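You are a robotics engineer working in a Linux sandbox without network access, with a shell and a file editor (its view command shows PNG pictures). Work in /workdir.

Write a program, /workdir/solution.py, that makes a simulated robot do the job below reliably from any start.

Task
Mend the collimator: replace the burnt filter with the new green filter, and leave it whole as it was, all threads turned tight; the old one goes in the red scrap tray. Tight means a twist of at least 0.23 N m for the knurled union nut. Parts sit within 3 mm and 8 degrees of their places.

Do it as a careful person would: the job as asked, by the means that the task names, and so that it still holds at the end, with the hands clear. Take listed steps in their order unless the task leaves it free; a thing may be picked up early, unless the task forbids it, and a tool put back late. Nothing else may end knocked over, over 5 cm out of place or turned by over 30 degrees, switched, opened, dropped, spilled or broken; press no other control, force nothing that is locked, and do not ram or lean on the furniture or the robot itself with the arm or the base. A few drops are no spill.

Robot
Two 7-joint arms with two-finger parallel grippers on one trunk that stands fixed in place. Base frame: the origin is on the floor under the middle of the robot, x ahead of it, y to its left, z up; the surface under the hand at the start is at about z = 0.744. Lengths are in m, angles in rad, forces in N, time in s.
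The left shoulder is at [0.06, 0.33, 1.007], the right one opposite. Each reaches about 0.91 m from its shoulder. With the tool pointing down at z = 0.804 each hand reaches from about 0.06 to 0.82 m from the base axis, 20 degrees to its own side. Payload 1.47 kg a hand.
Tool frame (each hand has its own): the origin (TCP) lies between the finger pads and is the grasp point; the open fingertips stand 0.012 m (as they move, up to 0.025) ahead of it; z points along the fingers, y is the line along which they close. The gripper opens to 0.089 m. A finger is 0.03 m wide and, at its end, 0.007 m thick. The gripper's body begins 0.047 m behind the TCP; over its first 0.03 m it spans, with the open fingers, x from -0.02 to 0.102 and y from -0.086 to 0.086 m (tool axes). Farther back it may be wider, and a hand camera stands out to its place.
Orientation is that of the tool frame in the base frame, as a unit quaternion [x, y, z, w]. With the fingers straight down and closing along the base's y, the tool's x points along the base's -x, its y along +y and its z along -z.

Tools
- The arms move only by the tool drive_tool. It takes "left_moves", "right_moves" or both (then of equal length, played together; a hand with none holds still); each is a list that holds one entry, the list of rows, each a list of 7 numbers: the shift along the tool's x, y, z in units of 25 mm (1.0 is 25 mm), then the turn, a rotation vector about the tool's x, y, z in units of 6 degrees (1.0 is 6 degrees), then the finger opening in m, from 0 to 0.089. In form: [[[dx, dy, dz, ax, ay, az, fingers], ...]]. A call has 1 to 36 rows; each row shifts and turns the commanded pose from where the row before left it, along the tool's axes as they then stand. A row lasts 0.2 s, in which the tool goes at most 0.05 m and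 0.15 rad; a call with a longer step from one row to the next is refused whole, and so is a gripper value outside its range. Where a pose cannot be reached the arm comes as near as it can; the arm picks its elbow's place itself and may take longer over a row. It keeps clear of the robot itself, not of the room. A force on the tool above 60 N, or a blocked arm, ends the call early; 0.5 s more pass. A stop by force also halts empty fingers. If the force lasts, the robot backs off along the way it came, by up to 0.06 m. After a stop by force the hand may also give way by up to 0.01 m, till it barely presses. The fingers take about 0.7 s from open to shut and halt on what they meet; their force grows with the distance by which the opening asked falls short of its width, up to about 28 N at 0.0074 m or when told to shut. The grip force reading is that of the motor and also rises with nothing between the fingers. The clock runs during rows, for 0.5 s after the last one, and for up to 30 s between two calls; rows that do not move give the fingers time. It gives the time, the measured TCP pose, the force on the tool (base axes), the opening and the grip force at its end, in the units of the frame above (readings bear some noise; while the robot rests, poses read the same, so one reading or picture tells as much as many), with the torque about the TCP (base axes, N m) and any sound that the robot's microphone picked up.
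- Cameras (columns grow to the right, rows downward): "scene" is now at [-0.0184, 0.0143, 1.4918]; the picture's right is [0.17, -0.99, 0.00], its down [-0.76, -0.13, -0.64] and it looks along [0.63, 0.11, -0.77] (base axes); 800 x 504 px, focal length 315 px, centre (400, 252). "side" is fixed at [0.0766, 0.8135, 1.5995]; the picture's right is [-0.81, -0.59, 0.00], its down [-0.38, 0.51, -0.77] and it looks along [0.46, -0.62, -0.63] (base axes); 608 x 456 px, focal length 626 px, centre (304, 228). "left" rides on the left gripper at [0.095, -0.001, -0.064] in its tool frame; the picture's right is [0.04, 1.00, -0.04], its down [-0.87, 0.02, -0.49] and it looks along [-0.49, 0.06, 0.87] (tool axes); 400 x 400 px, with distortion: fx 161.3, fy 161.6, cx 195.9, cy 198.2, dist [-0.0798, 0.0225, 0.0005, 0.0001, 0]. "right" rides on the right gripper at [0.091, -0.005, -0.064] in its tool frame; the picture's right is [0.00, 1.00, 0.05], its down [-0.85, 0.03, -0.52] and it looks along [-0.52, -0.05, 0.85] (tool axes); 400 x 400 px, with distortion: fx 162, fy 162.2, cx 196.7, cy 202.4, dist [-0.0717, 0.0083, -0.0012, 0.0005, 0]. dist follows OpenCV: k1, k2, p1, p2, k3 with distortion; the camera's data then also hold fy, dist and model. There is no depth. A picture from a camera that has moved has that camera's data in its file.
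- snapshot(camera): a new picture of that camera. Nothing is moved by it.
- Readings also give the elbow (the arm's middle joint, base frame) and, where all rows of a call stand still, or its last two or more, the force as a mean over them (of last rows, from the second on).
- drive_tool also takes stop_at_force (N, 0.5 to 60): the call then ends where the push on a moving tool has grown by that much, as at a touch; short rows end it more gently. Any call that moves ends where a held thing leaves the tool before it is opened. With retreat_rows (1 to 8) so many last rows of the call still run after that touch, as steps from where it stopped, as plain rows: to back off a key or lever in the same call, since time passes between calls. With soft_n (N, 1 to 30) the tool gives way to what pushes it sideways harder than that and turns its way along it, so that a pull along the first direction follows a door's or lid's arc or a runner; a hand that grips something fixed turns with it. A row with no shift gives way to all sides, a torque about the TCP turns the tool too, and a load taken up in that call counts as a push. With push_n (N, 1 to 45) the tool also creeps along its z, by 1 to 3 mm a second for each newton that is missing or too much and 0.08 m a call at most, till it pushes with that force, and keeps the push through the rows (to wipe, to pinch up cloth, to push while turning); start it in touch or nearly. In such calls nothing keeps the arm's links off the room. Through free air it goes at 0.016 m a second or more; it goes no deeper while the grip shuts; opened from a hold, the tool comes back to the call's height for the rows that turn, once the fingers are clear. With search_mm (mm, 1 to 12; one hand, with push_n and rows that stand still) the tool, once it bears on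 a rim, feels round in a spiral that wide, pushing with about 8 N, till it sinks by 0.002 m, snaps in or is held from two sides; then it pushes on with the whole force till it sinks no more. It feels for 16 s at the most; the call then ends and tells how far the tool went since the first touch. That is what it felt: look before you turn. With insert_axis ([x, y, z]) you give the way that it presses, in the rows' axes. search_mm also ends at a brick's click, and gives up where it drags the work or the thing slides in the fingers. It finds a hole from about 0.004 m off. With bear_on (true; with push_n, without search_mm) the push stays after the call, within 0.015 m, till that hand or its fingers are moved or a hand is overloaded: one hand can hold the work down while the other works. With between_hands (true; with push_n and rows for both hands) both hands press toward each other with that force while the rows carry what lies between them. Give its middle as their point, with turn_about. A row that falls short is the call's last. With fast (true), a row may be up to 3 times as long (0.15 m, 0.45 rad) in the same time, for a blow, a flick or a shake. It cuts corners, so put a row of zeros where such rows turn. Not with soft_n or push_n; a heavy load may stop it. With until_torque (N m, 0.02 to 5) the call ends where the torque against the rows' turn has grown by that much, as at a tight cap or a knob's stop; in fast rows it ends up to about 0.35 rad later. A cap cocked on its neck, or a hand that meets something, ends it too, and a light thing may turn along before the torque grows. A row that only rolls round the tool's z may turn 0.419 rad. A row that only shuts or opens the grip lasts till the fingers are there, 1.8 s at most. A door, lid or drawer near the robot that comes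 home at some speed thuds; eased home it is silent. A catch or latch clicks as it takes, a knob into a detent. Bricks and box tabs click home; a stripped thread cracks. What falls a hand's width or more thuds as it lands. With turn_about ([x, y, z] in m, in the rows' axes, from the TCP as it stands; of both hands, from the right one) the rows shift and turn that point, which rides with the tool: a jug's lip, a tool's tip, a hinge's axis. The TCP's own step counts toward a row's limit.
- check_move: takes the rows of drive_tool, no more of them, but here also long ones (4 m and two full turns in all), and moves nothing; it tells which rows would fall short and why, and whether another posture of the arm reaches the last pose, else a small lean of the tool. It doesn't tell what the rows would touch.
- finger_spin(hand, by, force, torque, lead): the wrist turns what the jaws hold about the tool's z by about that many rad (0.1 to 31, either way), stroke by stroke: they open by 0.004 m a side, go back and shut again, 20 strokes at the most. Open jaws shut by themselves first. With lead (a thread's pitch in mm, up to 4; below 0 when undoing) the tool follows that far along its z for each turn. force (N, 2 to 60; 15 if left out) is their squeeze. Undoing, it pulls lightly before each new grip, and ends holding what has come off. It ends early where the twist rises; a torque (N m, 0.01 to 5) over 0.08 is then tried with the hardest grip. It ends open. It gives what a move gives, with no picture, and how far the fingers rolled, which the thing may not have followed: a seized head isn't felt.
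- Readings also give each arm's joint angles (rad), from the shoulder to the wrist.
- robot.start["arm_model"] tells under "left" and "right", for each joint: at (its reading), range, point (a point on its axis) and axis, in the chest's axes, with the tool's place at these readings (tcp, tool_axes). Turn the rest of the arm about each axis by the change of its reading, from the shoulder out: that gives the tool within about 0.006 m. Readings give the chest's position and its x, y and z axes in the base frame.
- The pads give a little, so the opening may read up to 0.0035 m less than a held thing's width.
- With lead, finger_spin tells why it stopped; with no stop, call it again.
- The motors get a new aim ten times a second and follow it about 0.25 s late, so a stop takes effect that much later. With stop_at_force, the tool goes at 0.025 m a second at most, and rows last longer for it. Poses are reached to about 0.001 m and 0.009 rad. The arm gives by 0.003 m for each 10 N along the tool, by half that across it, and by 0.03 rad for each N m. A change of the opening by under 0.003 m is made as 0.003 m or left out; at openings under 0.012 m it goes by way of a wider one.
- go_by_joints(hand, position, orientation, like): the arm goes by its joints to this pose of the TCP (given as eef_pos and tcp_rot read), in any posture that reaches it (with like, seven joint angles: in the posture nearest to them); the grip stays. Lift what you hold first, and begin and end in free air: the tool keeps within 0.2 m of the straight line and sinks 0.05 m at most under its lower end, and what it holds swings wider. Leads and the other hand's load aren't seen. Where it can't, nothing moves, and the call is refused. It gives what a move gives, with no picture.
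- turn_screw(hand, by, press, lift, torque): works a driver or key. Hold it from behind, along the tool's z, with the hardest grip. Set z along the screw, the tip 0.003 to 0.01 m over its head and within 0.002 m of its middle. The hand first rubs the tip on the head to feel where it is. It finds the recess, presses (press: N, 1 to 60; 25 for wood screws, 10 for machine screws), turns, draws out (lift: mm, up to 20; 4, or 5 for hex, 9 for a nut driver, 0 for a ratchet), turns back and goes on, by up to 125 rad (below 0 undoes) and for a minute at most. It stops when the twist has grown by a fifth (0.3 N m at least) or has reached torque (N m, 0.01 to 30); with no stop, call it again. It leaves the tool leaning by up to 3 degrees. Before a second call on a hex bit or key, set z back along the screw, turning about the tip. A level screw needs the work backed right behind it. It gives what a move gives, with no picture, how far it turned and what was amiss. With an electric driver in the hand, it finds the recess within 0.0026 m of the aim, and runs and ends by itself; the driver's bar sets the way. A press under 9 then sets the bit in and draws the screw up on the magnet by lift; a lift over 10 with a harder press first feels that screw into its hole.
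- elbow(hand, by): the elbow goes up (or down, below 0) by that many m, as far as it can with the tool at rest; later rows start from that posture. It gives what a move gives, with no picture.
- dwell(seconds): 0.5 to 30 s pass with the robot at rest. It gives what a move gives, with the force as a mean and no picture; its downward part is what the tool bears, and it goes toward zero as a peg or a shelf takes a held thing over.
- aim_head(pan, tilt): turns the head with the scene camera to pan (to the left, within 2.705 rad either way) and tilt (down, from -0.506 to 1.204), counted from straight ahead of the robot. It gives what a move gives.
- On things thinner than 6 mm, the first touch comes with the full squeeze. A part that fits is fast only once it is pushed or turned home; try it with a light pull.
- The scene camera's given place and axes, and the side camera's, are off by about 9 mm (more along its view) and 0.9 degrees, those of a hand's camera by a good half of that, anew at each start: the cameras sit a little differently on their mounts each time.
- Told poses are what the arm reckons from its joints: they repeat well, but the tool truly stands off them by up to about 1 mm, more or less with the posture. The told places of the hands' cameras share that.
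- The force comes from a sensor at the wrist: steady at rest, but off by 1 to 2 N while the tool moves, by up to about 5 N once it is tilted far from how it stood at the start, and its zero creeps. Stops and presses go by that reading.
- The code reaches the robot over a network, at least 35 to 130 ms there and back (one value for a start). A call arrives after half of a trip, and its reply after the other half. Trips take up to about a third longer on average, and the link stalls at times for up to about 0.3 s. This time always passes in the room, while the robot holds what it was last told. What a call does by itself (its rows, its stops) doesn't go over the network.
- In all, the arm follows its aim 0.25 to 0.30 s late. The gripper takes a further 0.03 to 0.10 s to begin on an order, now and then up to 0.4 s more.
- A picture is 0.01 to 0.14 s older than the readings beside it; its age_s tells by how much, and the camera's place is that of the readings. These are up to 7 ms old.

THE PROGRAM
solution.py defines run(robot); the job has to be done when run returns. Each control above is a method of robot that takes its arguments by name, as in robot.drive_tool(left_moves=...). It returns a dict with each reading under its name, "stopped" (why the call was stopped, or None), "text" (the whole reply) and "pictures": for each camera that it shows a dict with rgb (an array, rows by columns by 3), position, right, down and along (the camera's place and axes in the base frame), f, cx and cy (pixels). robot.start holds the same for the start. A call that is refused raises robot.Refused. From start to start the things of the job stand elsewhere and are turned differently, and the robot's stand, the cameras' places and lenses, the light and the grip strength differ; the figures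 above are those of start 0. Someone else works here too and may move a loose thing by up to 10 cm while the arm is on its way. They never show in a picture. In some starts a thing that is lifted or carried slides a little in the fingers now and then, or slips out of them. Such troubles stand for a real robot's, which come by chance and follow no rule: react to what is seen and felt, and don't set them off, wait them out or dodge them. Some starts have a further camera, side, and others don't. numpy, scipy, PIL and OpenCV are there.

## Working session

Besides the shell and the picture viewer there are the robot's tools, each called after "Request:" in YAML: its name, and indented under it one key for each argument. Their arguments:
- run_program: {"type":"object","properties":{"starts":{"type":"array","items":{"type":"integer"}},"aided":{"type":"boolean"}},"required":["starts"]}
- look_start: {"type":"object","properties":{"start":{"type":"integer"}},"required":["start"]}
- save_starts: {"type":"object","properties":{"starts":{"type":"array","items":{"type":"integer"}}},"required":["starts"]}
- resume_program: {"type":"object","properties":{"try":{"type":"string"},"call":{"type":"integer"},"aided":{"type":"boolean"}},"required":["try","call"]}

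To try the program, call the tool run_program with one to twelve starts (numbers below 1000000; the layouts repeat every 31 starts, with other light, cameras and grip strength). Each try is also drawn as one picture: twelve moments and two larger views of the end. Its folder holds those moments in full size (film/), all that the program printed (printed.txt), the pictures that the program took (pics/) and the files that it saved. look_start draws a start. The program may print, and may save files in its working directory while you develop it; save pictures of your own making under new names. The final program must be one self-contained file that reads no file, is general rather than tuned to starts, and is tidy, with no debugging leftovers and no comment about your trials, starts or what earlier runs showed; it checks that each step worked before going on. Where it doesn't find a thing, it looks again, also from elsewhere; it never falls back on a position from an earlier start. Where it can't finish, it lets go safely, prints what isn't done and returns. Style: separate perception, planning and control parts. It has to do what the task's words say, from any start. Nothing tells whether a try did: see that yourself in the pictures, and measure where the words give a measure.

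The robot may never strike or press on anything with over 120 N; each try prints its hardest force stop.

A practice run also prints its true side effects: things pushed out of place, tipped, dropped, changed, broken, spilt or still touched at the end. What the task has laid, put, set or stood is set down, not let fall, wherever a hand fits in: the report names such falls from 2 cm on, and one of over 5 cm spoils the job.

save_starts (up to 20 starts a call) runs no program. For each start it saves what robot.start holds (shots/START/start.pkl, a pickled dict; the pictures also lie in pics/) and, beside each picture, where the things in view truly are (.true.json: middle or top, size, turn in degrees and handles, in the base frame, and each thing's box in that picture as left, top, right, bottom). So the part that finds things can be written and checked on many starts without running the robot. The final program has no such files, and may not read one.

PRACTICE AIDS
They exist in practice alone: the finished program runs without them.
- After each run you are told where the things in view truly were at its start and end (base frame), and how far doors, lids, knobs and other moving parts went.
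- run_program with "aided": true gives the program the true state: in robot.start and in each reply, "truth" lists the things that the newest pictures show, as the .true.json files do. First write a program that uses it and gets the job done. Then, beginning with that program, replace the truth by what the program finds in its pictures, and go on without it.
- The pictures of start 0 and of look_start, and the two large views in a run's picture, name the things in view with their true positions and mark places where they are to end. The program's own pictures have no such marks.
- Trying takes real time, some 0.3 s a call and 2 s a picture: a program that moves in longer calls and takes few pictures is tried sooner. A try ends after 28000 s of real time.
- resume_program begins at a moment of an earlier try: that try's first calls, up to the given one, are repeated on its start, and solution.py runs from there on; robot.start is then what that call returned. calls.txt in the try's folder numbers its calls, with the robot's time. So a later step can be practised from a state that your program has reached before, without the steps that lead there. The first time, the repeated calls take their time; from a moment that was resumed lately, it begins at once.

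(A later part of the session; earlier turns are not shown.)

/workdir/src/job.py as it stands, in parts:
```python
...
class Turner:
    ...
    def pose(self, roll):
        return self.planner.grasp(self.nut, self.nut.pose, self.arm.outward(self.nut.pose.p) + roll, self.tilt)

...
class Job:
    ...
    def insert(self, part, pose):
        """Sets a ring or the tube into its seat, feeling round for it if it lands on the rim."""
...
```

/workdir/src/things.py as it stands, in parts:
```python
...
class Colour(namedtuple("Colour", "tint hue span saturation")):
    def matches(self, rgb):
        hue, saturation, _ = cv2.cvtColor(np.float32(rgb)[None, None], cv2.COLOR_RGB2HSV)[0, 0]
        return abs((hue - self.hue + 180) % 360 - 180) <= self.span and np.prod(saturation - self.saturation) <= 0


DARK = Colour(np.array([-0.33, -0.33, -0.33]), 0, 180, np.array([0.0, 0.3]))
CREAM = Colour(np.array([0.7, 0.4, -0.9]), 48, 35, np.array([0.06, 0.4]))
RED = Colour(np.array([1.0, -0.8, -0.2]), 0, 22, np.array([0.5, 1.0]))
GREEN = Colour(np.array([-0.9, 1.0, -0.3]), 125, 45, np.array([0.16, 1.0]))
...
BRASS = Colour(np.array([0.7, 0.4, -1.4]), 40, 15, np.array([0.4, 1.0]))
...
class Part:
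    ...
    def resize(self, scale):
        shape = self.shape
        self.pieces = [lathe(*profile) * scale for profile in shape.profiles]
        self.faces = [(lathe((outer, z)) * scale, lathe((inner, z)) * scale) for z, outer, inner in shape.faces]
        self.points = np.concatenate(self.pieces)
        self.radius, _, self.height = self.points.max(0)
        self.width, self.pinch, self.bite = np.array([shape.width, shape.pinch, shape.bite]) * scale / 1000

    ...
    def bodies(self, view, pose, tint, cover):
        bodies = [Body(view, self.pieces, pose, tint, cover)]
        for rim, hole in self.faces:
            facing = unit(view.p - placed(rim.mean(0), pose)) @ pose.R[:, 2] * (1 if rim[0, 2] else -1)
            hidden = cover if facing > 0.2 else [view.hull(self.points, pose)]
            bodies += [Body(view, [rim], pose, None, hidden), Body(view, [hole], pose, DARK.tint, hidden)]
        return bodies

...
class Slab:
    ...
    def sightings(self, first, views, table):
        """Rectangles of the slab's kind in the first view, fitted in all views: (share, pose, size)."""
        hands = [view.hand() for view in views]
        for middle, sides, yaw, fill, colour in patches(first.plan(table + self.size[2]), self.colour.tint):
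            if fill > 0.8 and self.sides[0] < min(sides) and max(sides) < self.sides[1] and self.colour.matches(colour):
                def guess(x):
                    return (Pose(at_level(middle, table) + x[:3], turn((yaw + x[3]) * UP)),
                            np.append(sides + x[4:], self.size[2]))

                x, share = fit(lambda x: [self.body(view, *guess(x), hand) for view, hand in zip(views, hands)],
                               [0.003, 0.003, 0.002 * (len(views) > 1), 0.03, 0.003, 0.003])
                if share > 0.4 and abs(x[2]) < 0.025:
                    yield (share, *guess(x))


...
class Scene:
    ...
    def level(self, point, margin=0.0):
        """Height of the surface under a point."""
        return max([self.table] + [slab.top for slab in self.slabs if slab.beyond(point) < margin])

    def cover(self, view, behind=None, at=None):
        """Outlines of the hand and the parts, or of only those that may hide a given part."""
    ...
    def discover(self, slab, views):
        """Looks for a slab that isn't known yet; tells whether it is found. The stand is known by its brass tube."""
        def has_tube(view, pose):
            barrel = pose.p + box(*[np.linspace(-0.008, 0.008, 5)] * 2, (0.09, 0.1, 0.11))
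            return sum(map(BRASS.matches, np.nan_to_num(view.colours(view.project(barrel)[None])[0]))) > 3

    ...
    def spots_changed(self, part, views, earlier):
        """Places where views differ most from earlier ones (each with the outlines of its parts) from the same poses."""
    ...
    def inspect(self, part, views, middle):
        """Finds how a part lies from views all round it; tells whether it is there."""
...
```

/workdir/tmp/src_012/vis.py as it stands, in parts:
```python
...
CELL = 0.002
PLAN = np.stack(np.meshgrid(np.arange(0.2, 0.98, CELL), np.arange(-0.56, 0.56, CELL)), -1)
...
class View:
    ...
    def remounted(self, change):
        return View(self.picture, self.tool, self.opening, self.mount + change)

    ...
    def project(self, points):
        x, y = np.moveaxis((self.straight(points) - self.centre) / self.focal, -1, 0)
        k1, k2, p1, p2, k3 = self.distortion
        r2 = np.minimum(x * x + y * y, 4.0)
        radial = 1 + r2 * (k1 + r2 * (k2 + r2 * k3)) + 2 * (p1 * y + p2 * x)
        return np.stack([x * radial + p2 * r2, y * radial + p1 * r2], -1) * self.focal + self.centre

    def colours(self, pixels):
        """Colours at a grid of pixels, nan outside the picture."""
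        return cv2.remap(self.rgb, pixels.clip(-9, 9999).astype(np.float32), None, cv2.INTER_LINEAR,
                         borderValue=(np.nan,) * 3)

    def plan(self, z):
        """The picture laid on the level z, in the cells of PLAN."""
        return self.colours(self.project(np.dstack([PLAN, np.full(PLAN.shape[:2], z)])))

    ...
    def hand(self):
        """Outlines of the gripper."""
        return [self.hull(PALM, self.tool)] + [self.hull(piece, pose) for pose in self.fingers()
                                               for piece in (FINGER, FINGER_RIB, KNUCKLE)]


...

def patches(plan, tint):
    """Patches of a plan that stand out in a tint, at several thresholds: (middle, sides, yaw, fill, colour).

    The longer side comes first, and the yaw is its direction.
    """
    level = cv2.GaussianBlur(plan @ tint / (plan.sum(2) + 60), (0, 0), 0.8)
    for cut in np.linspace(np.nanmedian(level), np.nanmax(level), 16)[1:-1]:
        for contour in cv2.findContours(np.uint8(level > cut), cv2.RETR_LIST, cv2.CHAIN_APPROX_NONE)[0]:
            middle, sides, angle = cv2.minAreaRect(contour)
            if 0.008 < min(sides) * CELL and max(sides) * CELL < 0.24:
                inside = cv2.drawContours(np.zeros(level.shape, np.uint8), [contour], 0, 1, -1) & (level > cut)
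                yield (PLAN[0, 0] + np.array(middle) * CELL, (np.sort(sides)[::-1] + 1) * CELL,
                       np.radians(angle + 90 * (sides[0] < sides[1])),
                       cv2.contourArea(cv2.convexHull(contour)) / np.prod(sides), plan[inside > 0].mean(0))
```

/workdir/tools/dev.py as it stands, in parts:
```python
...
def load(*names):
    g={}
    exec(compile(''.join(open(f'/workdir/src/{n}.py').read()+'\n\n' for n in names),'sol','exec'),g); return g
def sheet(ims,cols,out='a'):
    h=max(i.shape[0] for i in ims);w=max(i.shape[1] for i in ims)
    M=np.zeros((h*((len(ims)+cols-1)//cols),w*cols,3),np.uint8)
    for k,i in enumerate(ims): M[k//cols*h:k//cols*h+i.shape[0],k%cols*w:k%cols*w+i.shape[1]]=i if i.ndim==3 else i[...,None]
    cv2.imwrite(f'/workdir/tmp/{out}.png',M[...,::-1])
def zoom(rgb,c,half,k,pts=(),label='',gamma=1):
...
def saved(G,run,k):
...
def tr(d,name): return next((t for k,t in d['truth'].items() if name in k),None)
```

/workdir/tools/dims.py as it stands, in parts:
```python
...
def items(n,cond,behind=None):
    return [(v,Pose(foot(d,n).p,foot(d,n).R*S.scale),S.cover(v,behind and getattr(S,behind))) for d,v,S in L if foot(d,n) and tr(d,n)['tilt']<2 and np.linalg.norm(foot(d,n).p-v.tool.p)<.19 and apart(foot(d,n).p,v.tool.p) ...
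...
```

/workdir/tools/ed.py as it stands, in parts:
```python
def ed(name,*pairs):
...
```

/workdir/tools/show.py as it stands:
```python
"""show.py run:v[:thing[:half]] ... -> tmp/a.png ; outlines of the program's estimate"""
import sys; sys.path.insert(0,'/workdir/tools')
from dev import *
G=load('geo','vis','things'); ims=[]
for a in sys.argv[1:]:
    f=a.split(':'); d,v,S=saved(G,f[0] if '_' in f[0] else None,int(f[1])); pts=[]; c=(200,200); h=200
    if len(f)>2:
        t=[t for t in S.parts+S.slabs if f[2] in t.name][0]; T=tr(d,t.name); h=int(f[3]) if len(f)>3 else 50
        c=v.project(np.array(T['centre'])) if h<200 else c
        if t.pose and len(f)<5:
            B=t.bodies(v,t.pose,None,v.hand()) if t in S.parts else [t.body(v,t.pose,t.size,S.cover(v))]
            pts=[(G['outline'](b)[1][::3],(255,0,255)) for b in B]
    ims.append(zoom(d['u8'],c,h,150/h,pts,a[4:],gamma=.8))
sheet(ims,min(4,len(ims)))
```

View /workdir/tmp/a.png

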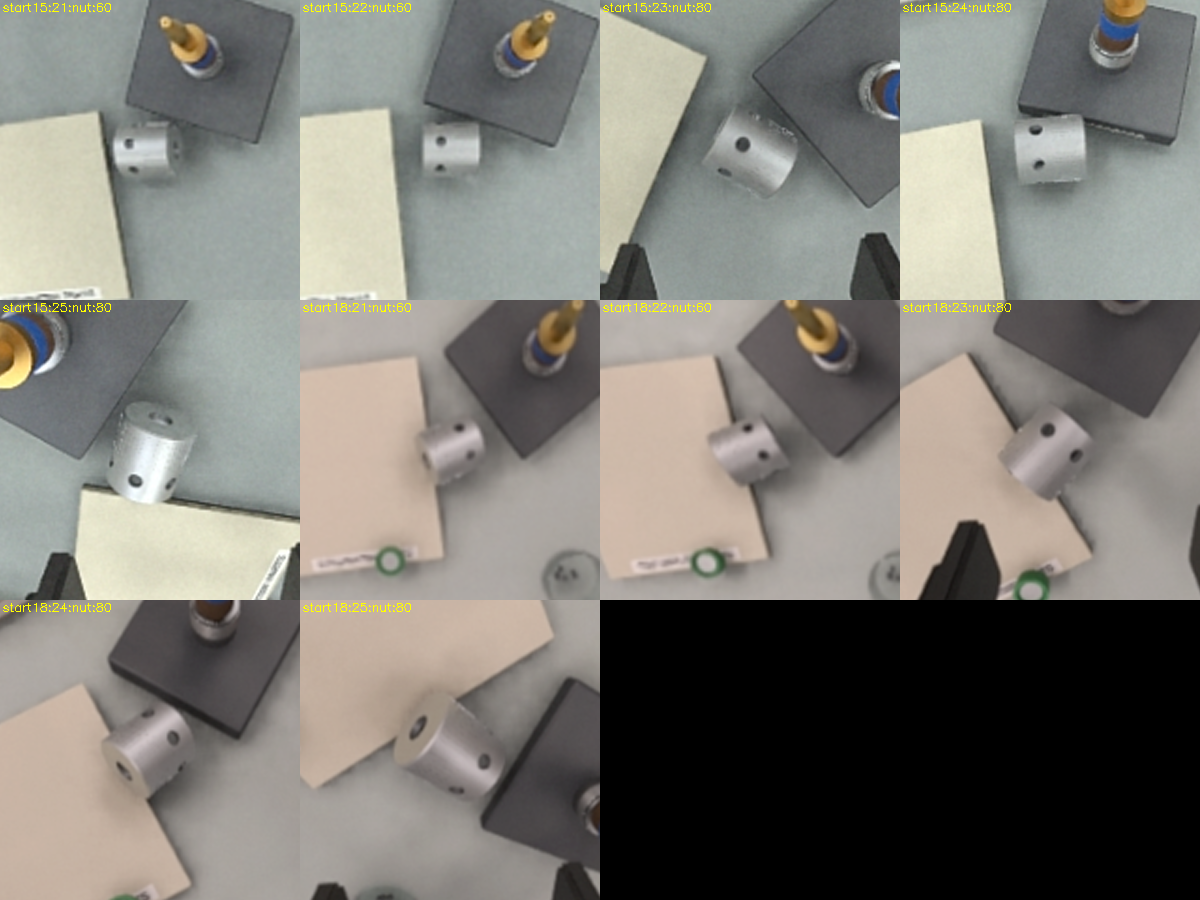

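```bash
cd /workdir && cat > tools/cases.py <<'E'
"""collects the inspect episodes of earlier runs: (run, part name, [view numbers])"""
import glob,re,os
def episodes(pat='01[0-9]*'):
    out=[]
    for r in sorted(glob.glob(f'/workdir/runs/{pat}')):
        if not os.path.exists(r+'/log.txt'): continue
        vs=[]
        for l in open(r+'/log.txt'):
            m=re.match(r'V(\d+) call\d+ (\S+)',l)
            if m: vs=vs+[int(m[1])] if 'look_round' in m[2] and 'take_stock' not in m[2] and 'survey' not in m[2] else []
            m=re.match(r'\s+S inspect (\w+ \w+) (\w+)',l)
            if m and vs: out.append((os.path.basename(r),m[1],vs[-3:],m[2]=='True')); vs=[]
    return out
if __name__=='__main__':
    from collections import Counter
    print(Counter((e[0][:3],e[1],e[3]) for e in episodes()))
E
python3 tools/cases.py; cat > tmp/t1.py <<'E'
import sys; sys.path.insert(0,'/workdir/tools')
from dev import *
G=load('geo','vis','things'); ims=[]
G['LEAST_SHARE']=0.1
for run,vs,ov in (('013_start15',(23,24,25),(21,22)),('013_start18',(23,24,25),(21,22))):
    L=[saved(G,run,k) for k in vs]; S=L[-1][2]; T=tr(L[0][0],'nut'); views=[l[1] for l in L]
    side=L[0][0]['side']; so=saved(G,run,ov[0])[0]['side']
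    early=[saved(G,run,k) for k in ((1,2) if so=='right' else (3,4))]; S0=saved(G,run,11)[2]
    now=[saved(G,run,k)[1] for k in ov]
    E=[]
    for e,n in zip(early,now):
        v=G['View'](e[1].picture,e[1].tool,e[1].opening,n.mount); E.append((v,S0.cover(v)))
    S.nut.last_seen=np.array(T['centre'])
    sp=S.spots_changed(S.nut,now,E); print('spot err',(sp[0]-T['centre'])*1e3)
    for mid in (sp[0],np.array(T['centre'])):
        S.nut.pose=None; sh=[]; f0=G['fit']
        def f(*a,**k): r=f0(*a,**k); sh.append(r[1]); return r
        G['fit']=f; S.inspect(S.nut,views,mid); G['fit']=f0
        print(run,np.round(sh,2),(S.nut.middle-T['centre'])*1e3,np.degrees(G['lean_of'](S.nut.pose)))
    for d,v,_ in L:
        B=S.nut.bodies(v,S.nut.pose,None,S.cover(v,behind=S.nut)); pts=[]
        for b in B:
            _,px,_,w=G['match_edges'](b,2); pts+=[(G['outline'](b)[1],(255,0,255)),(px[w>.6],(0,255,0))]
        ims.append(zoom(d['u8'],v.project(S.nut.middle),36,5,pts))
sheet(ims,3)
E
python3 tmp/t1.py
```

```text
Counter({('013', 'collimator tube', True): 63, ('013', 'union nut', False): 51, ('012', 'union nut', False): 45, ('013', 'green filter', True): 8, ('012', 'collimator tube', True): 7, ('012', 'union nut', True): 7, ('013', 'burnt filter', True): 5, ('013', 'union nut', True): 3, ('013', 'pinhole disc', True): 3, ('012', 'green filter', True): 2, ('012', 'pinhole disc', True): 1, ('013', 'burnt filter', False): 1})
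spot err [-11.   -13.     3.03]
013_start15 [0.32 0.29 0.39 0.33 0.33 0.35 0.43 0.31 0.37 0.31 0.34 0.41 0.34 0.36 0.33 0.33 0.28 0.3  0.33 0.32] [-3.37 -2.89 -3.31] 86.26763470187471
013_start15 [0.39 0.34 0.34 0.36 0.4  0.4  0.42 0.35 0.59 0.59 0.34 0.45 0.34 0.66 0.66 0.34 0.37 0.35 0.38 0.32] [0.15 0.49 0.52] 88.49871323995762
spot err [-15.   -19.    -0.94]
013_start18 [0.22 0.23 0.25 0.31 0.23 0.25 0.29 0.3  0.29 0.3  0.24 0.23 0.29 0.23 0.27 0.26 0.23 0.26 0.24 0.28] [-11.2  -15.9   -3.96] 0.0
013_start18 [0.33 0.3  0.35 0.28 0.33 0.36 0.31 0.29 0.33 0.63 0.32 0.32 0.32 0.37 0.53 0.35 0.3  0.3  0.31 0.26] [ 0.11  0.64 -0.71] 75.41434051477077
```

```bash
cd /workdir && python3 - <<'E'
import sys; sys.path.insert(0,'/workdir/tools')
from dev import *; from cases import episodes
G=load('geo','vis','things'); ims=[]
for run,n,vs,ok in episodes():
    if 'nut' not in n: continue
    d,v,S=saved(G,run,vs[0]); T=tr(d,'nut')
    if not T: 
        if ok: print(run,vs,'no truth')
        continue
    dist=min(np.linalg.norm((saved(G,run,k)[0]['tcp']-T['centre'])[:2]) for k in vs)
    if dist<.05 or ok: print(run,vs,ok,np.round(T['centre'],3),T['tilt'],'%.3f'%dist)
E
```

```text
012_start12 [45, 46, 47] True [0.64 0.12 0.78] 90 0.020
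012_start12 [50, 51, 52] True [0.63 0.12 0.78] 89 0.004
012_start12 [56, 57, 58] True [0.6  0.06 0.78] 0 0.003
012_start2 [55, 56, 57] True [0.64 0.2  0.76] 90 0.021
012_start2 [65, 66, 67] True [0.6  0.21 0.76] 90 0.005
012_start3 [60, 61, 62] True [0.59 0.16 0.77] 180 0.018
012_start4 [17, 18, 19] False [ 0.58 -0.05  0.8 ] 0 0.046
012_start4 [27, 28, 29] False [ 0.58 -0.05  0.8 ] 0 0.046
012_start4 [33, 34, 35] True [ 0.58 -0.05  0.8 ] 0 0.177
012_start4 [53, 54, 55] False [ 0.58 -0.05  0.8 ] 0 0.024
012_start4 [60, 61, 62] False [ 0.58 -0.05  0.8 ] 0 0.031
012_start4 [93, 94, 95] False [ 0.58 -0.05  0.8 ] 0 0.029
012_start4 [103, 104, 105] False [ 0.58 -0.05  0.8 ] 0 0.040
012_start9 [93, 94, 95] False [0.53 0.33 0.77] 0 0.040
012_start9 [117, 118, 119] False [0.53 0.33 0.77] 0 0.033
013_start13 [79, 80, 81] no truth
013_start15 [23, 24, 25] False [ 0.64 -0.    0.77] 90 0.013
013_start15 [26, 27, 28] False [ 0.64 -0.    0.77] 90 0.043
013_start15 [29, 30, 31] False [ 0.64 -0.    0.77] 90 0.026
013_start15 [32, 33, 34] False [ 0.64 -0.    0.77] 90 0.023
013_start15 [37, 38, 39] False [ 0.64 -0.    0.77] 90 0.015
013_start15 [40, 41, 42] False [ 0.64 -0.    0.77] 90 0.028
013_start15 [43, 44, 45] False [ 0.64 -0.    0.77] 90 0.038
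013_start15 [48, 49, 50] False [ 0.64 -0.    0.77] 90 0.016
013_start15 [51, 52, 53] False [ 0.64 -0.    0.77] 90 0.030
013_start15 [54, 55, 56] False [ 0.64 -0.    0.77] 90 0.036
013_start15 [57, 58, 59] False [ 0.64 -0.    0.77] 90 0.023
013_start15 [62, 63, 64] False [ 0.64 -0.    0.77] 90 0.022
013_start15 [65, 66, 67] False [ 0.64 -0.    0.77] 90 0.025
013_start15 [68, 69, 70] False [ 0.64 -0.    0.77] 90 0.017
013_start18 [23, 24, 25] False [0.64 0.14 0.76] 76 0.023
013_start18 [26, 27, 28] False [0.64 0.14 0.76] 76 0.024
013_start18 [29, 30, 31] False [0.64 0.14 0.76] 76 0.018
013_start18 [42, 43, 44] False [0.64 0.14 0.76] 76 0.022
013_start18 [45, 46, 47] False [0.64 0.14 0.76] 76 0.023
013_start18 [59, 60, 61] False [0.64 0.14 0.76] 76 0.020
013_start19 [23, 24, 25] False [0.69 0.23 0.76] 180 0.033
013_start19 [26, 27, 28] True [0.69 0.23 0.76] 180 0.016
013_start20 [23, 24, 25] True [ 0.57 -0.19  0.79] 90 0.009
```

```bash
cd /workdir && python3 tools/show.py $(for k in 26 27 28 91; do echo 013_start19:$k:nut:40:n; done; for k in 23 24 25; do echo 013_start20:$k:nut:40:n; done; for k in 45 46 56 57 58; do echo 012_start12:$k:nut:40:n; done)
```

```text
(no output)
```

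View /workdir/tmp/a.png

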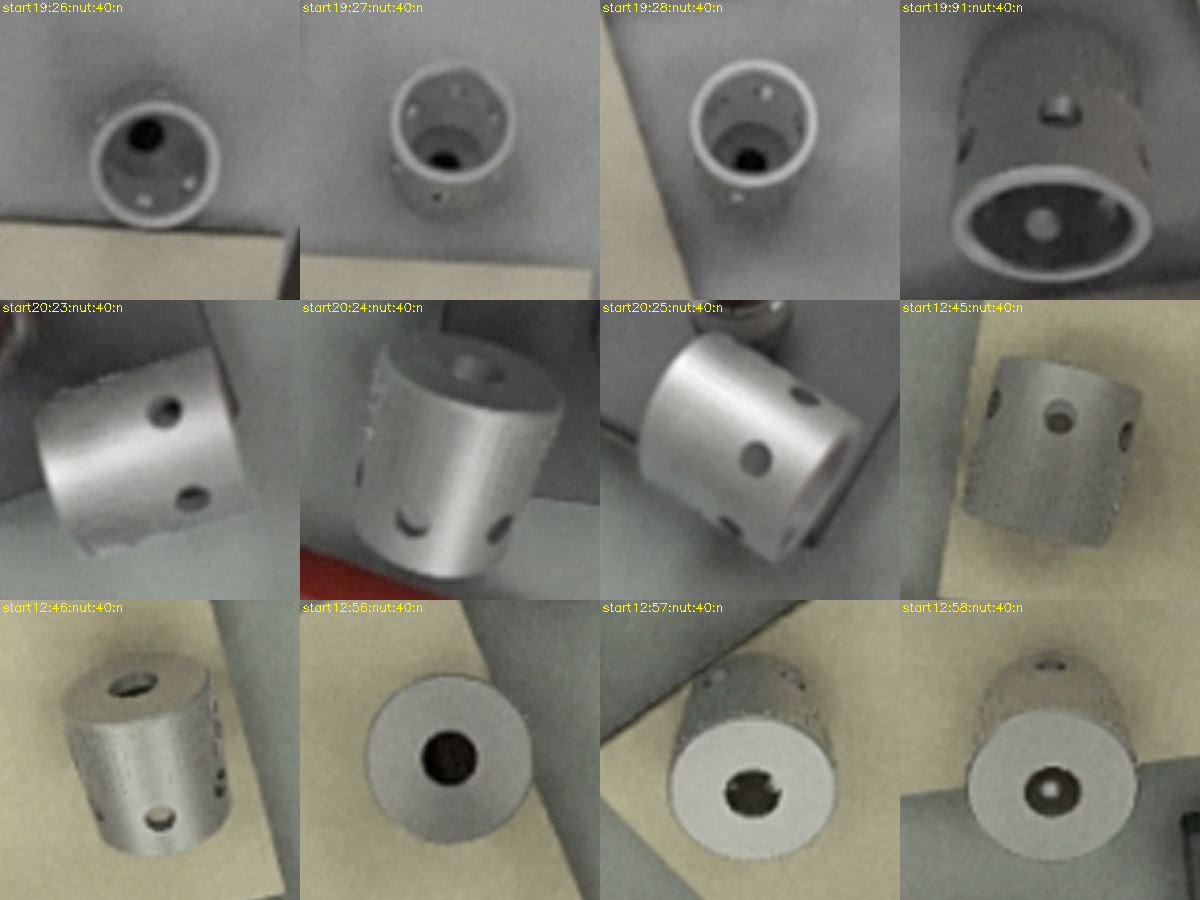

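```bash
cd /workdir && cat > tmp/t2.py <<'E'
import sys; sys.path.insert(0,'/workdir/tools')
from dev import *
G=load('geo','vis','things'); ims=[]
G['LEAST_SHARE']=0.1
for run,vs in (('013_start15',(23,24,25)),('013_start18',(23,24,25)),('013_start20',(23,24,25)),('012_start12',(45,46,47))):
    L=[saved(G,run,k) for k in vs]; S=L[-1][2]; T=tr(L[0][0],'nut'); views=[l[1] for l in L]
    S.nut.pose=None; S.inspect(S.nut,views,np.array(T['centre']))
    a,z=np.meshgrid(np.radians(np.arange(360)),np.arange(0,45.4,.4))
    P=np.stack([21.7*np.cos(a),21.7*np.sin(a),z],-1)/1e3*S.scale; W=G['placed'](P,S.nut.pose); N=np.stack([np.cos(a),np.sin(a),0*a],-1)@S.nut.pose.R.T
    for v in views:
        d=v.p-W; f=(d*N).sum(-1)/np.linalg.norm(d,axis=-1)
        im=np.uint8(np.nan_to_num(v.colours(v.project(W)))*(f>.1)[...,None]); im[::25,::4]=(255,255,0); im[::4,::60]=(255,255,0); ims.append(im)
sheet(ims,3)
E
python3 tmp/t2.py
```

```text
(no output)
```

View /workdir/tmp/a.png

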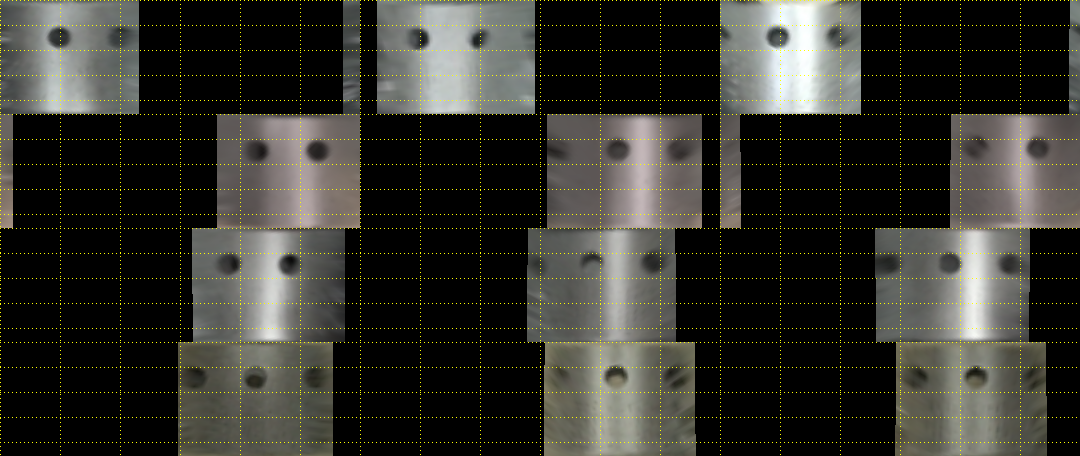

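```bash
cd /workdir && python3 - <<'E'
import json,glob,numpy as np,collections
D=collections.defaultdict(list); first=True
for s in range(31):
    T={}
    for f in glob.glob(f'shots/{s}/pics/*.true.json'):
        j=json.load(open(f)); j=j if isinstance(j,list) else next(v for v in j.values() if isinstance(v,list))
        for t in j: T[t['name']]=t
    if first: print(list(T.values())[0]); first=False
    P=[t for k,t in T.items() if 'service stand' in k][0]
    for k,t in T.items():
        if 'foot_top_z' in t: D[k].append([t['foot_top_z'][1]-P['foot_top_z'][0],*t['centre'][:2],*(np.array(t['centre'][:2])-P['centre'][:2])])
np.set_printoptions(precision=2,suppress=True)
for k,v in D.items(): v=np.array(v); print(k[:40].ljust(40),len(v),v.min(0),v.max(0))
E
python3 - <<'E'
import sys; sys.path.insert(0,'/workdir/tools')
from dev import *
ims=[]
for s in (1,2,3,4,6,8,9,10,11,12,13,14):
    im=cv2.imread(f'/workdir/shots/{s}/pics/000_side.png')
    if im is None: continue
    ims.append(cv2.resize(im[...,::-1],None,fx=.66,fy=.66,interpolation=cv2.INTER_AREA))
sheet(ims[:6],3)
E
```

```text
{'name': 'collimator service stand', 'centre': [0.588, 0.057, 0.764], 'size': [0.123, 0.113, 0.04], 'yaw': -86.0, 'tilt': 0, 'foot_top_z': [0.744, 0.784], 'box': [101, 203, 160, 242]}
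collimator service stand                 31 [ 0.04  0.56 -0.17  0.    0.  ] [0.04 0.72 0.13 0.   0.  ]
green filter                             31 [ 0.01  0.47  0.   -0.21  0.09] [0.03 0.72 0.27 0.06 0.24]
brass collimator tube                    31 [ 0.11  0.56 -0.17  0.    0.  ] [0.13 0.72 0.13 0.   0.  ]
knurled union nut                        31 [ 0.07  0.56 -0.17  0.    0.  ] [0.08 0.72 0.13 0.   0.  ]
red scrap tray                           31 [ 0.03  0.52 -0.33 -0.14 -0.24] [ 0.03  0.72 -0.03  0.06 -0.12]
long-stemmed green ball                  10 [ 0.1   0.47 -0.39 -0.21 -0.41] [0.12 0.66 0.48 0.02 0.43]
service board                            31 [ 0.01  0.55  0.02 -0.16  0.15] [0.01 0.7  0.3  0.04 0.24]
crystallising dish                       31 [ 0.03  0.37 -0.2  -0.27 -0.13] [ 0.03  0.54  0.09 -0.08  0.03]
reagent jar                              6 [ 0.1   0.42 -0.37 -0.29 -0.43] [ 0.11  0.65  0.45 -0.05  0.45]
conical flask                            7 [ 0.14  0.37 -0.45 -0.27 -0.43] [ 0.15  0.55  0.46 -0.07  0.46]
solvent bottle                           5 [ 0.21  0.4  -0.45 -0.25 -0.38] [ 0.21  0.53  0.47 -0.15  0.41]
bench cleaner spray                      3 [ 0.27  0.46 -0.4  -0.24 -0.43] [ 0.27  0.53  0.43 -0.12  0.38]
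lab bottle                               2 [ 0.14  0.56  0.34 -0.08  0.39] [ 0.14  0.59  0.41 -0.04  0.39]
lab beaker                               4 [ 0.09  0.42  0.31 -0.27  0.34] [ 0.09  0.52  0.53 -0.11  0.47]
laundry basket                           1 [0.09 0.74 0.54 0.15 0.41] [0.09 0.74 0.54 0.15 0.41]
collimator leaflet                       3 [ 0.26  0.81 -0.09  0.24 -0.13] [0.27 0.92 0.03 0.25 0.04]
wash bottle                              1 [ 0.21  0.45 -0.44 -0.25 -0.27] [ 0.21  0.45 -0.44 -0.25 -0.27]
alumina grit tub                         1 [ 0.18  0.38 -0.48 -0.24 -0.43] [ 0.18  0.38 -0.48 -0.24 -0.43]
```

```bash
cd /workdir && cat > tmp/t3.py <<'E'
import sys; sys.path.insert(0,'/workdir/tools')
from dev import *
G=load('geo','vis','things'); ims=[]
L=[saved(G,'013_start16',k) for k in (1,2,3,4)]; views=[l[1] for l in L]; S=G['Scene']()
views=[v.remounted(G['mount_from_fingers'](views[k//2*2:k//2*2+2])) for k,v in enumerate(views)]
T=tr(L[0][0],'stand'); print(T)
for v in views:
    for sh,pose,size in S.plate.sightings(v,views,S.table):
        b=pose.p+G['box'](*[np.linspace(-0.008, 0.008, 5)] * 2, (0.09, 0.1, 0.11)); c=np.nan_to_num(v.colours(v.project(b)[None])[0])
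        print('  ',round(sh,2),pose.p,size,sum(map(G['BRASS'].matches,c)))
    P=[(m,s,f,cv2.cvtColor(np.float32(c)[None,None],cv2.COLOR_RGB2HSV)[0,0]) for m,s,y,f,c in G['patches'](v.plan(S.table+.018),G['DARK'].tint) if np.linalg.norm(m-T['centre'][:2])<.02 and min(s)>.08]
    print(P[:2])
    ims.append(zoom(v.rgb.astype(np.uint8),v.project(np.array(T['centre'])),70,2))
sheet(ims,4)
E
python3 tmp/t3.py
```

```text
{'name': 'collimator service stand', 'centre': [0.63, 0.076, 0.75], 'size': [0.118, 0.109, 0.038], 'yaw': -87.0, 'tilt': 0, 'foot_top_z': [0.731, 0.769]}
[]
[(array([0.62, 0.08]), array([0.12, 0.09]), np.float64(0.7198616860373764), array([226.82,   0.09,  64.36], dtype=float32))]
[]
   0.56 [ 0.66 -0.34  0.74] [0.12 0.12 0.02] 0
[]
```

View /workdir/tmp/a.png

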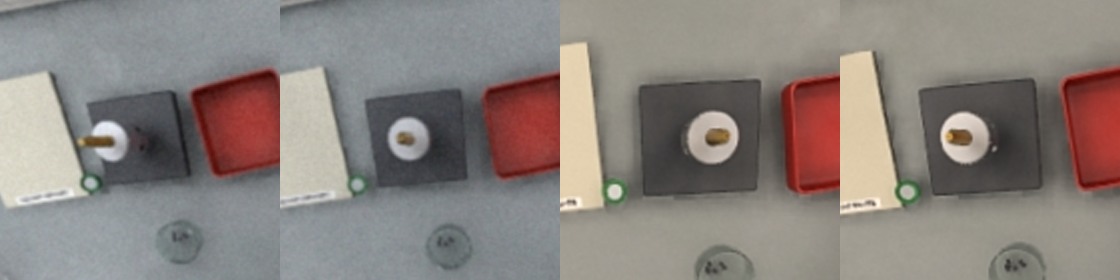

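```bash
cd /workdir && cp -r src tmp/src_013 && cat tools/ed.py && nproc && PYTHONPATH=tools python3 - <<'E'
from ed import ed
ed('vis','''    for cut in np.linspace(np.nanmedian(level), np.nanmax(level), 16)[1:-1]:
''','''    for cut in np.interp(np.geomspace(0.04, 0.9, 26), (0, 1), np.nanpercentile(level, (50, 100))):
''','''                inside = cv2.drawContours(np.zeros(level.shape, np.uint8), [contour], 0, 1, -1) & (level > cut)
''','''                left, top, width, height = cv2.boundingRect(contour)
                crop = np.s_[top:top + height, left:left + width]
                inside = cv2.fillPoly(np.zeros((height, width), np.uint8), [contour - (left, top)], 1) & (level[crop] > cut)
''','plan[inside > 0].mean(0))','plan[crop][inside > 0].mean(0))')
E
cat > tools/t_disc.py <<'E'
import sys; sys.path.insert(0,'/workdir/tools')
from dev import *
import os,time
from multiprocessing import Pool
cv2.setNumThreads(1)
G=load('geo','vis','things')
def one(run):
    try: L=[saved(G,run,k) for k in (1,2,3,4)]
    except Exception as e: return None
    views=[l[1] for l in L]; S=G['Scene']()
    views=[v.remounted(G['mount_from_fingers'](views[k//2*2:k//2*2+2])) for k,v in enumerate(views)]
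    out=run; t0=time.time()
    for slab in S.slabs:
        T=tr(L[0][0],slab.name) or tr(L[2][0],slab.name); n=[]
        if not T: return None
        for v in views:
            n.append(sum(f>.8 and slab.sides[0]<min(s) and max(s)<slab.sides[1] and slab.colour.matches(c) and np.linalg.norm(m-T['centre'][:2])<.02 for m,s,y,f,c in G['patches'](v.plan(S.table+slab.size[2]),slab.colour.tint)))
        ok=S.discover(slab,views); out+=' | %s %s'%(' '.join(map(str,n)),'%.0f'%(np.linalg.norm(slab.pose.p[:2]-T['centre'][:2])*1e3) if ok else 'FAIL')
    return out+' t%.0f'%(time.time()-t0)
with Pool(4) as p: print('\n'.join(filter(None,p.map(one,sorted(map(os.path.basename,glob.glob('/workdir/runs/'+sys.argv[1])))))))
E
export OMP_NUM_THREADS=1 OPENBLAS_NUM_THREADS=1; time python3 tools/t_disc.py '01*'
```

```text
def ed(name,*pairs):
    p=f'/workdir/src/{name}.py' if '/' not in name else f'/workdir/{name}.py'; s=open(p).read()
    for a,b in zip(pairs[::2],pairs[1::2]):
        if isinstance(a,tuple):
            i=s.index(a[0]); j=s.index(a[1],i+1) if a[1] else len(s); s=s[:i]+b+s[j:]
        else:
            assert s.count(a)==1,(s.count(a),a); s=s.replace(a,b)
    open(p,'w').write(s)
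2
011_start0 | 3 7 5 6 3 | 0 13 13 13 3 | 25 24 24 25 1 t4
011_start1 | 8 10 8 10 1 | 12 11 11 11 2 | 26 25 24 24 2 t4
011_start27 | 3 8 9 10 5 | 0 12 13 12 1 | 25 25 0 24 3 t3
011_start7 | 3 10 9 8 2 | 0 11 11 11 3 | 26 25 24 23 2 t3
012_start0 | 3 7 5 6 2 | 0 13 13 13 2 | 25 24 25 25 1 t4
012_start10 | 2 1 1 0 1 | 9 9 9 9 1 | 23 23 0 24 4 t3
012_start11 | 4 10 10 10 4 | 12 12 13 13 3 | 25 24 0 24 5 t3
012_start12 | 4 8 6 6 2 | 13 13 14 13 3 | 25 24 24 25 2 t3
012_start2 | 7 13 13 13 4 | 0 12 11 11 3 | 24 24 24 24 2 t3
012_start3 | 3 9 10 8 2 | 12 11 12 12 2 | 24 24 24 24 2 t3
012_start4 | 9 11 9 9 2 | 11 12 11 11 1 | 24 24 24 24 3 t3
012_start5 | 12 10 13 14 2 | 10 9 10 10 2 | 23 24 0 24 4 t3
012_start6 | 4 12 9 9 0 | 0 11 10 10 1 | 25 23 24 23 0 t3
012_start7 | 2 10 9 8 2 | 0 11 11 11 4 | 25 25 24 24 2 t3
012_start8 | 0 1 0 1 1 | 11 11 9 10 3 | 25 24 12 25 1 t3
012_start9 | 0 2 3 3 2 | 0 12 10 11 2 | 24 24 23 25 3 t3
013_start13 | 3 4 4 5 1 | 12 12 12 12 1 | 25 25 25 24 1 t3
013_start14 | 5 5 2 4 1 | 13 13 12 12 2 | 25 24 0 24 2 t3
013_start15 | 8 7 9 8 2 | 10 13 15 13 3 | 25 25 0 25 1 t3
013_start16 | 0 0 1 0 1 | 1 11 11 11 3 | 24 24 25 25 2 t3
013_start17 | 9 14 14 14 2 | 0 12 12 12 4 | 24 23 24 23 1 t3
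013_start18 | 12 14 14 12 1 | 6 10 10 10 2 | 26 23 24 24 0 t3
013_start19 | 9 14 12 13 2 | 12 12 13 13 1 | 25 23 24 24 3 t3
013_start20 | 10 6 6 9 1 | 11 11 11 11 1 | 25 9 0 14 3 t2
real	0m30.722s
user	0m58.658s
sys	0m1.603s
```

```bash
cd /workdir && PYTHONPATH=tools python3 - <<'E'
from ed import ed
ed('vis',('def patches(',None),'''def patches(plan, tint, allowed=True):
    """Patches of a plan's allowed cells that stand out in a tint, at many thresholds: (middle, sides, yaw, fill, colour).

    The longer side comes first, and the yaw is its direction.
    """
    level = cv2.GaussianBlur(plan @ tint / (plan.sum(2) + 60), (0, 0), 0.8)
    for cut in np.interp(np.geomspace(0.04, 0.9, 26), (0, 1), np.nanpercentile(level, (50, 100))):
        mask = np.uint8((level > cut) & allowed)
        for contour in cv2.findContours(mask, cv2.RETR_LIST, cv2.CHAIN_APPROX_NONE)[0]:
            middle, sides, angle = cv2.minAreaRect(contour)
            if 0.008 < min(sides) * CELL and max(sides) * CELL < 0.24:
                left, top, width, height = cv2.boundingRect(contour)
                crop = np.s_[top:top + height, left:left + width]
                inside = cv2.fillPoly(np.zeros_like(mask[crop]), [contour - (left, top)], 1) & mask[crop]
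                yield (PLAN[0, 0] + np.array(middle) * CELL, (np.sort(sides)[::-1] + 1) * CELL,
                       np.radians(angle + 90 * (sides[0] < sides[1])),
                       cv2.contourArea(cv2.convexHull(contour)) / np.prod(sides), plan[crop][inside > 0].mean(0))
''')
ed('things',('    def matches(self, rgb):','DARK = Col'),'''    def matches(self, rgb):
        hue, saturation, _ = cv2.cvtColor(np.float32(rgb).reshape(1, -1, 3), cv2.COLOR_RGB2HSV)[0].T
        least, most = self.saturation
        fitting = (np.abs((hue - self.hue + 180) % 360 - 180) <= self.span) & (least <= saturation) & (saturation <= most)
        return fitting.reshape(rgb.shape[:-1])


''','''        hands = [view.hand() for view in views]
        for middle, sides, yaw, fill, colour in patches(first.plan(table + self.size[2]), self.colour.tint):
''','''        hands, plan = [view.hand() for view in views], first.plan(table + self.size[2])
        for middle, sides, yaw, fill, colour in patches(plan, self.colour.tint, self.colour is RED or ~RED.matches(plan)):
''','''            return sum(map(BRASS.matches, np.nan_to_num(view.colours(view.project(barrel)[None])[0]))) > 3''','''            return BRASS.matches(view.colours(view.project(barrel)[None])).sum() > 3''')
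import re
p='/workdir/src/things.py'; s=open(p).read(); s=re.sub(r'np\.array\(\[(0\.\d+), ([01]\.\d+)\]\)\)',r'(\1, \2))',s); open(p,'w').write(s)
E
sed -n 10,28p src/things.py; export OMP_NUM_THREADS=1 OPENBLAS_NUM_THREADS=1; python3 tools/t_disc.py '01*' | cut -d'|' -f1,2 | paste - - -
```

```text
class Colour(namedtuple("Colour", "tint hue span saturation")):
    def matches(self, rgb):
        hue, saturation, _ = cv2.cvtColor(np.float32(rgb).reshape(1, -1, 3), cv2.COLOR_RGB2HSV)[0].T
        least, most = self.saturation
        fitting = (np.abs((hue - self.hue + 180) % 360 - 180) <= self.span) & (least <= saturation) & (saturation <= most)
        return fitting.reshape(rgb.shape[:-1])


DARK = Colour(np.array([-0.33, -0.33, -0.33]), 0, 180, (0.0, 0.3))
CREAM = Colour(np.array([0.7, 0.4, -0.9]), 48, 35, (0.06, 0.4))
RED = Colour(np.array([1.0, -0.8, -0.2]), 0, 22, (0.5, 1.0))
GREEN = Colour(np.array([-0.9, 1.0, -0.3]), 125, 45, (0.16, 1.0))
BLUE = Colour(np.array([-0.6, -0.4, 1.0]), 222, 30, (0.25, 1.0))
BROWN = Colour(np.array([1.0, -0.2, -1.2]), 20, 17, (0.22, 0.8))
BRASS = Colour(np.array([0.7, 0.4, -1.4]), 40, 15, (0.4, 1.0))
STEEL = Colour(None, 0, 180, (0.0, 0.25))

# Nominal shapes in mm: convex pieces, end faces with holes (height, outer and inner radius), the width between the jaws,
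011_start0 | 3 7 5 6 3 	011_start1 | 8 10 8 10 1 	011_start27 | 3 8 9 10 5 
011_start7 | 3 10 9 8 2 	012_start0 | 3 7 5 6 2 	012_start10 | 2 1 1 0 1 
012_start11 | 4 10 10 10 4 	012_start12 | 4 8 6 6 2 	012_start2 | 7 13 13 13 4 
012_start3 | 3 9 10 8 2 	012_start4 | 9 11 9 9 2 	012_start5 | 12 10 13 14 2 
012_start6 | 4 12 9 9 0 	012_start7 | 2 10 9 8 2 	012_start8 | 0 1 0 1 1 
012_start9 | 0 2 3 3 2 	013_start13 | 3 4 4 5 1 	013_start14 | 5 5 2 4 1 
013_start15 | 8 7 9 8 2 	013_start16 | 0 0 1 0 16 	013_start17 | 9 14 14 14 2 
013_start18 | 12 14 14 12 1 	013_start19 | 9 14 12 13 2 	013_start20 | 10 6 6 9 1 
```

```bash
cd /workdir && cat > tmp/t4.py <<'E'
import sys; sys.path.insert(0,'/workdir/tools')
from dev import *
G=load('geo','vis','things'); ims=[]
for run in ('012_start8','012_start10','013_start16','012_start9'):
    d,v,S=saved(G,run,4); T=tr(d,'stand'); plan=v.plan(.762); c=(np.array(T['centre'][:2])-G['PLAN'][0,0])/.002
    level=cv2.GaussianBlur(plan @ G['DARK'].tint / (plan.sum(2) + 60), (0, 0), 0.8); a,b=np.nanpercentile(level,(50,100)); print(a,b,(level[int(c[1])+20,int(c[0])]-a)/(b-a))
    ims.append(zoom(np.uint8(np.nan_to_num(plan)),c,70,2))
    k=np.nan_to_num(np.log(np.maximum((level-a)/(b-a),.04)/.04)/np.log(.9/.04)*255).clip(0,255)
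    ims.append(zoom(cv2.applyColorMap(np.uint8(k),cv2.COLORMAP_JET)[...,::-1].copy(),c,70,2))
sheet(ims,4)
E
python3 tmp/t4.py
```

```text
-0.2853612265629902 -0.07120514367876656 0.14361418379355545
-0.28117217070150924 -0.04893974198167775 0.1857223831461295
-0.2868551835293424 -0.13259482067975303 0.14239011431922874
-0.27885135317778387 -0.04740665771365042 0.08699042281498323
```

View /workdir/tmp/a.png

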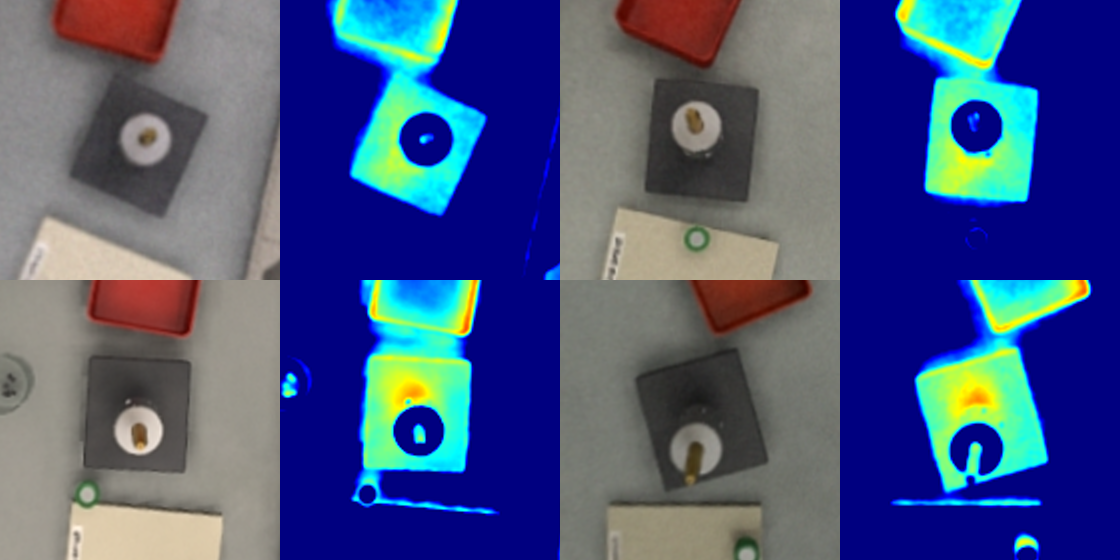

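```bash
cd /workdir && PYTHONPATH=tools python3 - <<'E'
from ed import ed
ed('vis',('def patches(','        for contour in'),'''def patches(plan, tint, sharpening=0.0):
    """Patches of a plan that stand out in a tint, at many thresholds: (middle, sides, yaw, fill, colour).

    The longer side comes first, and the yaw is its direction. Sharpening parts patches that a shadow joins.
    """
    level = cv2.GaussianBlur(plan @ tint / (plan.sum(2) + 60), (0, 0), 0.8)
    level = np.nan_to_num(level - np.nanmedian(level)).clip(0)
    level -= sharpening * cv2.GaussianBlur(level, (0, 0), 6)
    for cut in np.geomspace(0.02, 0.9, 28) * level.max():
        mask = np.uint8(level > cut)
''')
ed('things','''        hands, plan = [view.hand() for view in views], first.plan(table + self.size[2])
        for middle, sides, yaw, fill, colour in patches(plan, self.colour.tint, self.colour is RED or ~RED.matches(plan)):
''','''        hands = [view.hand() for view in views]
        for middle, sides, yaw, fill, colour in patches(first.plan(table + self.size[2]), self.colour.tint, 0.75):
''')
ed('tools/t_disc',"slab.colour.tint)","slab.colour.tint,.75)")
E
export OMP_NUM_THREADS=1 OPENBLAS_NUM_THREADS=1; python3 tools/t_disc.py '01*' | sed 's/_start//' | paste - - 
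```

```text
0110 | 2 9 10 14 3 | 5 15 14 14 3 | 30 30 29 30 1 t5	0111 | 13 13 14 14 1 | 12 12 12 11 2 | 31 31 27 27 2 t6
01127 | 6 14 10 10 5 | 0 13 14 14 1 | 30 29 0 29 3 t4	0117 | 1 14 11 7 2 | 4 10 11 10 3 | 30 30 28 29 2 t4
0120 | 1 10 10 13 2 | 5 14 14 15 2 | 31 30 29 29 1 t5	01210 | 5 9 3 4 1 | 11 10 11 12 1 | 26 28 0 27 4 t3
01211 | 7 13 12 10 4 | 14 15 15 16 3 | 29 27 0 28 5 t4	01212 | 13 11 12 13 2 | 13 14 15 15 3 | 31 30 27 31 2 t4
0122 | 10 17 13 15 4 | 0 14 13 14 3 | 29 28 25 26 2 t4	0123 | 5 15 15 12 2 | 13 13 14 13 2 | 27 30 28 29 2 t4
0124 | 12 13 11 15 2 | 12 13 14 14 1 | 26 28 27 28 3 t4	0125 | 13 10 11 14 2 | 10 12 11 12 2 | 27 29 0 30 4 t4
0126 | 11 15 13 15 0 | 0 12 13 11 1 | 32 27 27 25 1 t4	0127 | 0 13 11 7 2 | 4 10 11 10 4 | 31 30 29 27 2 t4
0128 | 3 8 0 7 1 | 13 13 12 10 3 | 29 29 28 28 1 t4	0129 | 0 14 6 14 2 | 0 13 11 13 2 | 28 30 28 30 3 t4
01313 | 12 12 12 14 1 | 13 15 14 12 1 | 31 32 29 29 1 t4	01314 | 14 16 5 14 1 | 15 15 14 13 2 | 28 29 0 29 3 t4
01315 | 14 8 11 7 2 | 14 15 16 15 3 | 32 31 0 31 1 t4	01316 | 0 4 5 4 1 | 4 13 14 6 3 | 28 28 31 31 2 t4
01317 | 12 15 15 14 1 | 0 14 15 14 4 | 28 28 30 28 1 t4	01318 | 13 16 14 15 1 | 3 12 13 12 2 | 32 28 29 26 0 t4
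01319 | 14 13 11 14 2 | 12 13 14 15 1 | 30 27 28 28 3 t4	01320 | 15 11 11 16 1 | 13 12 14 14 1 | 31 29 0 29 2 t2
```

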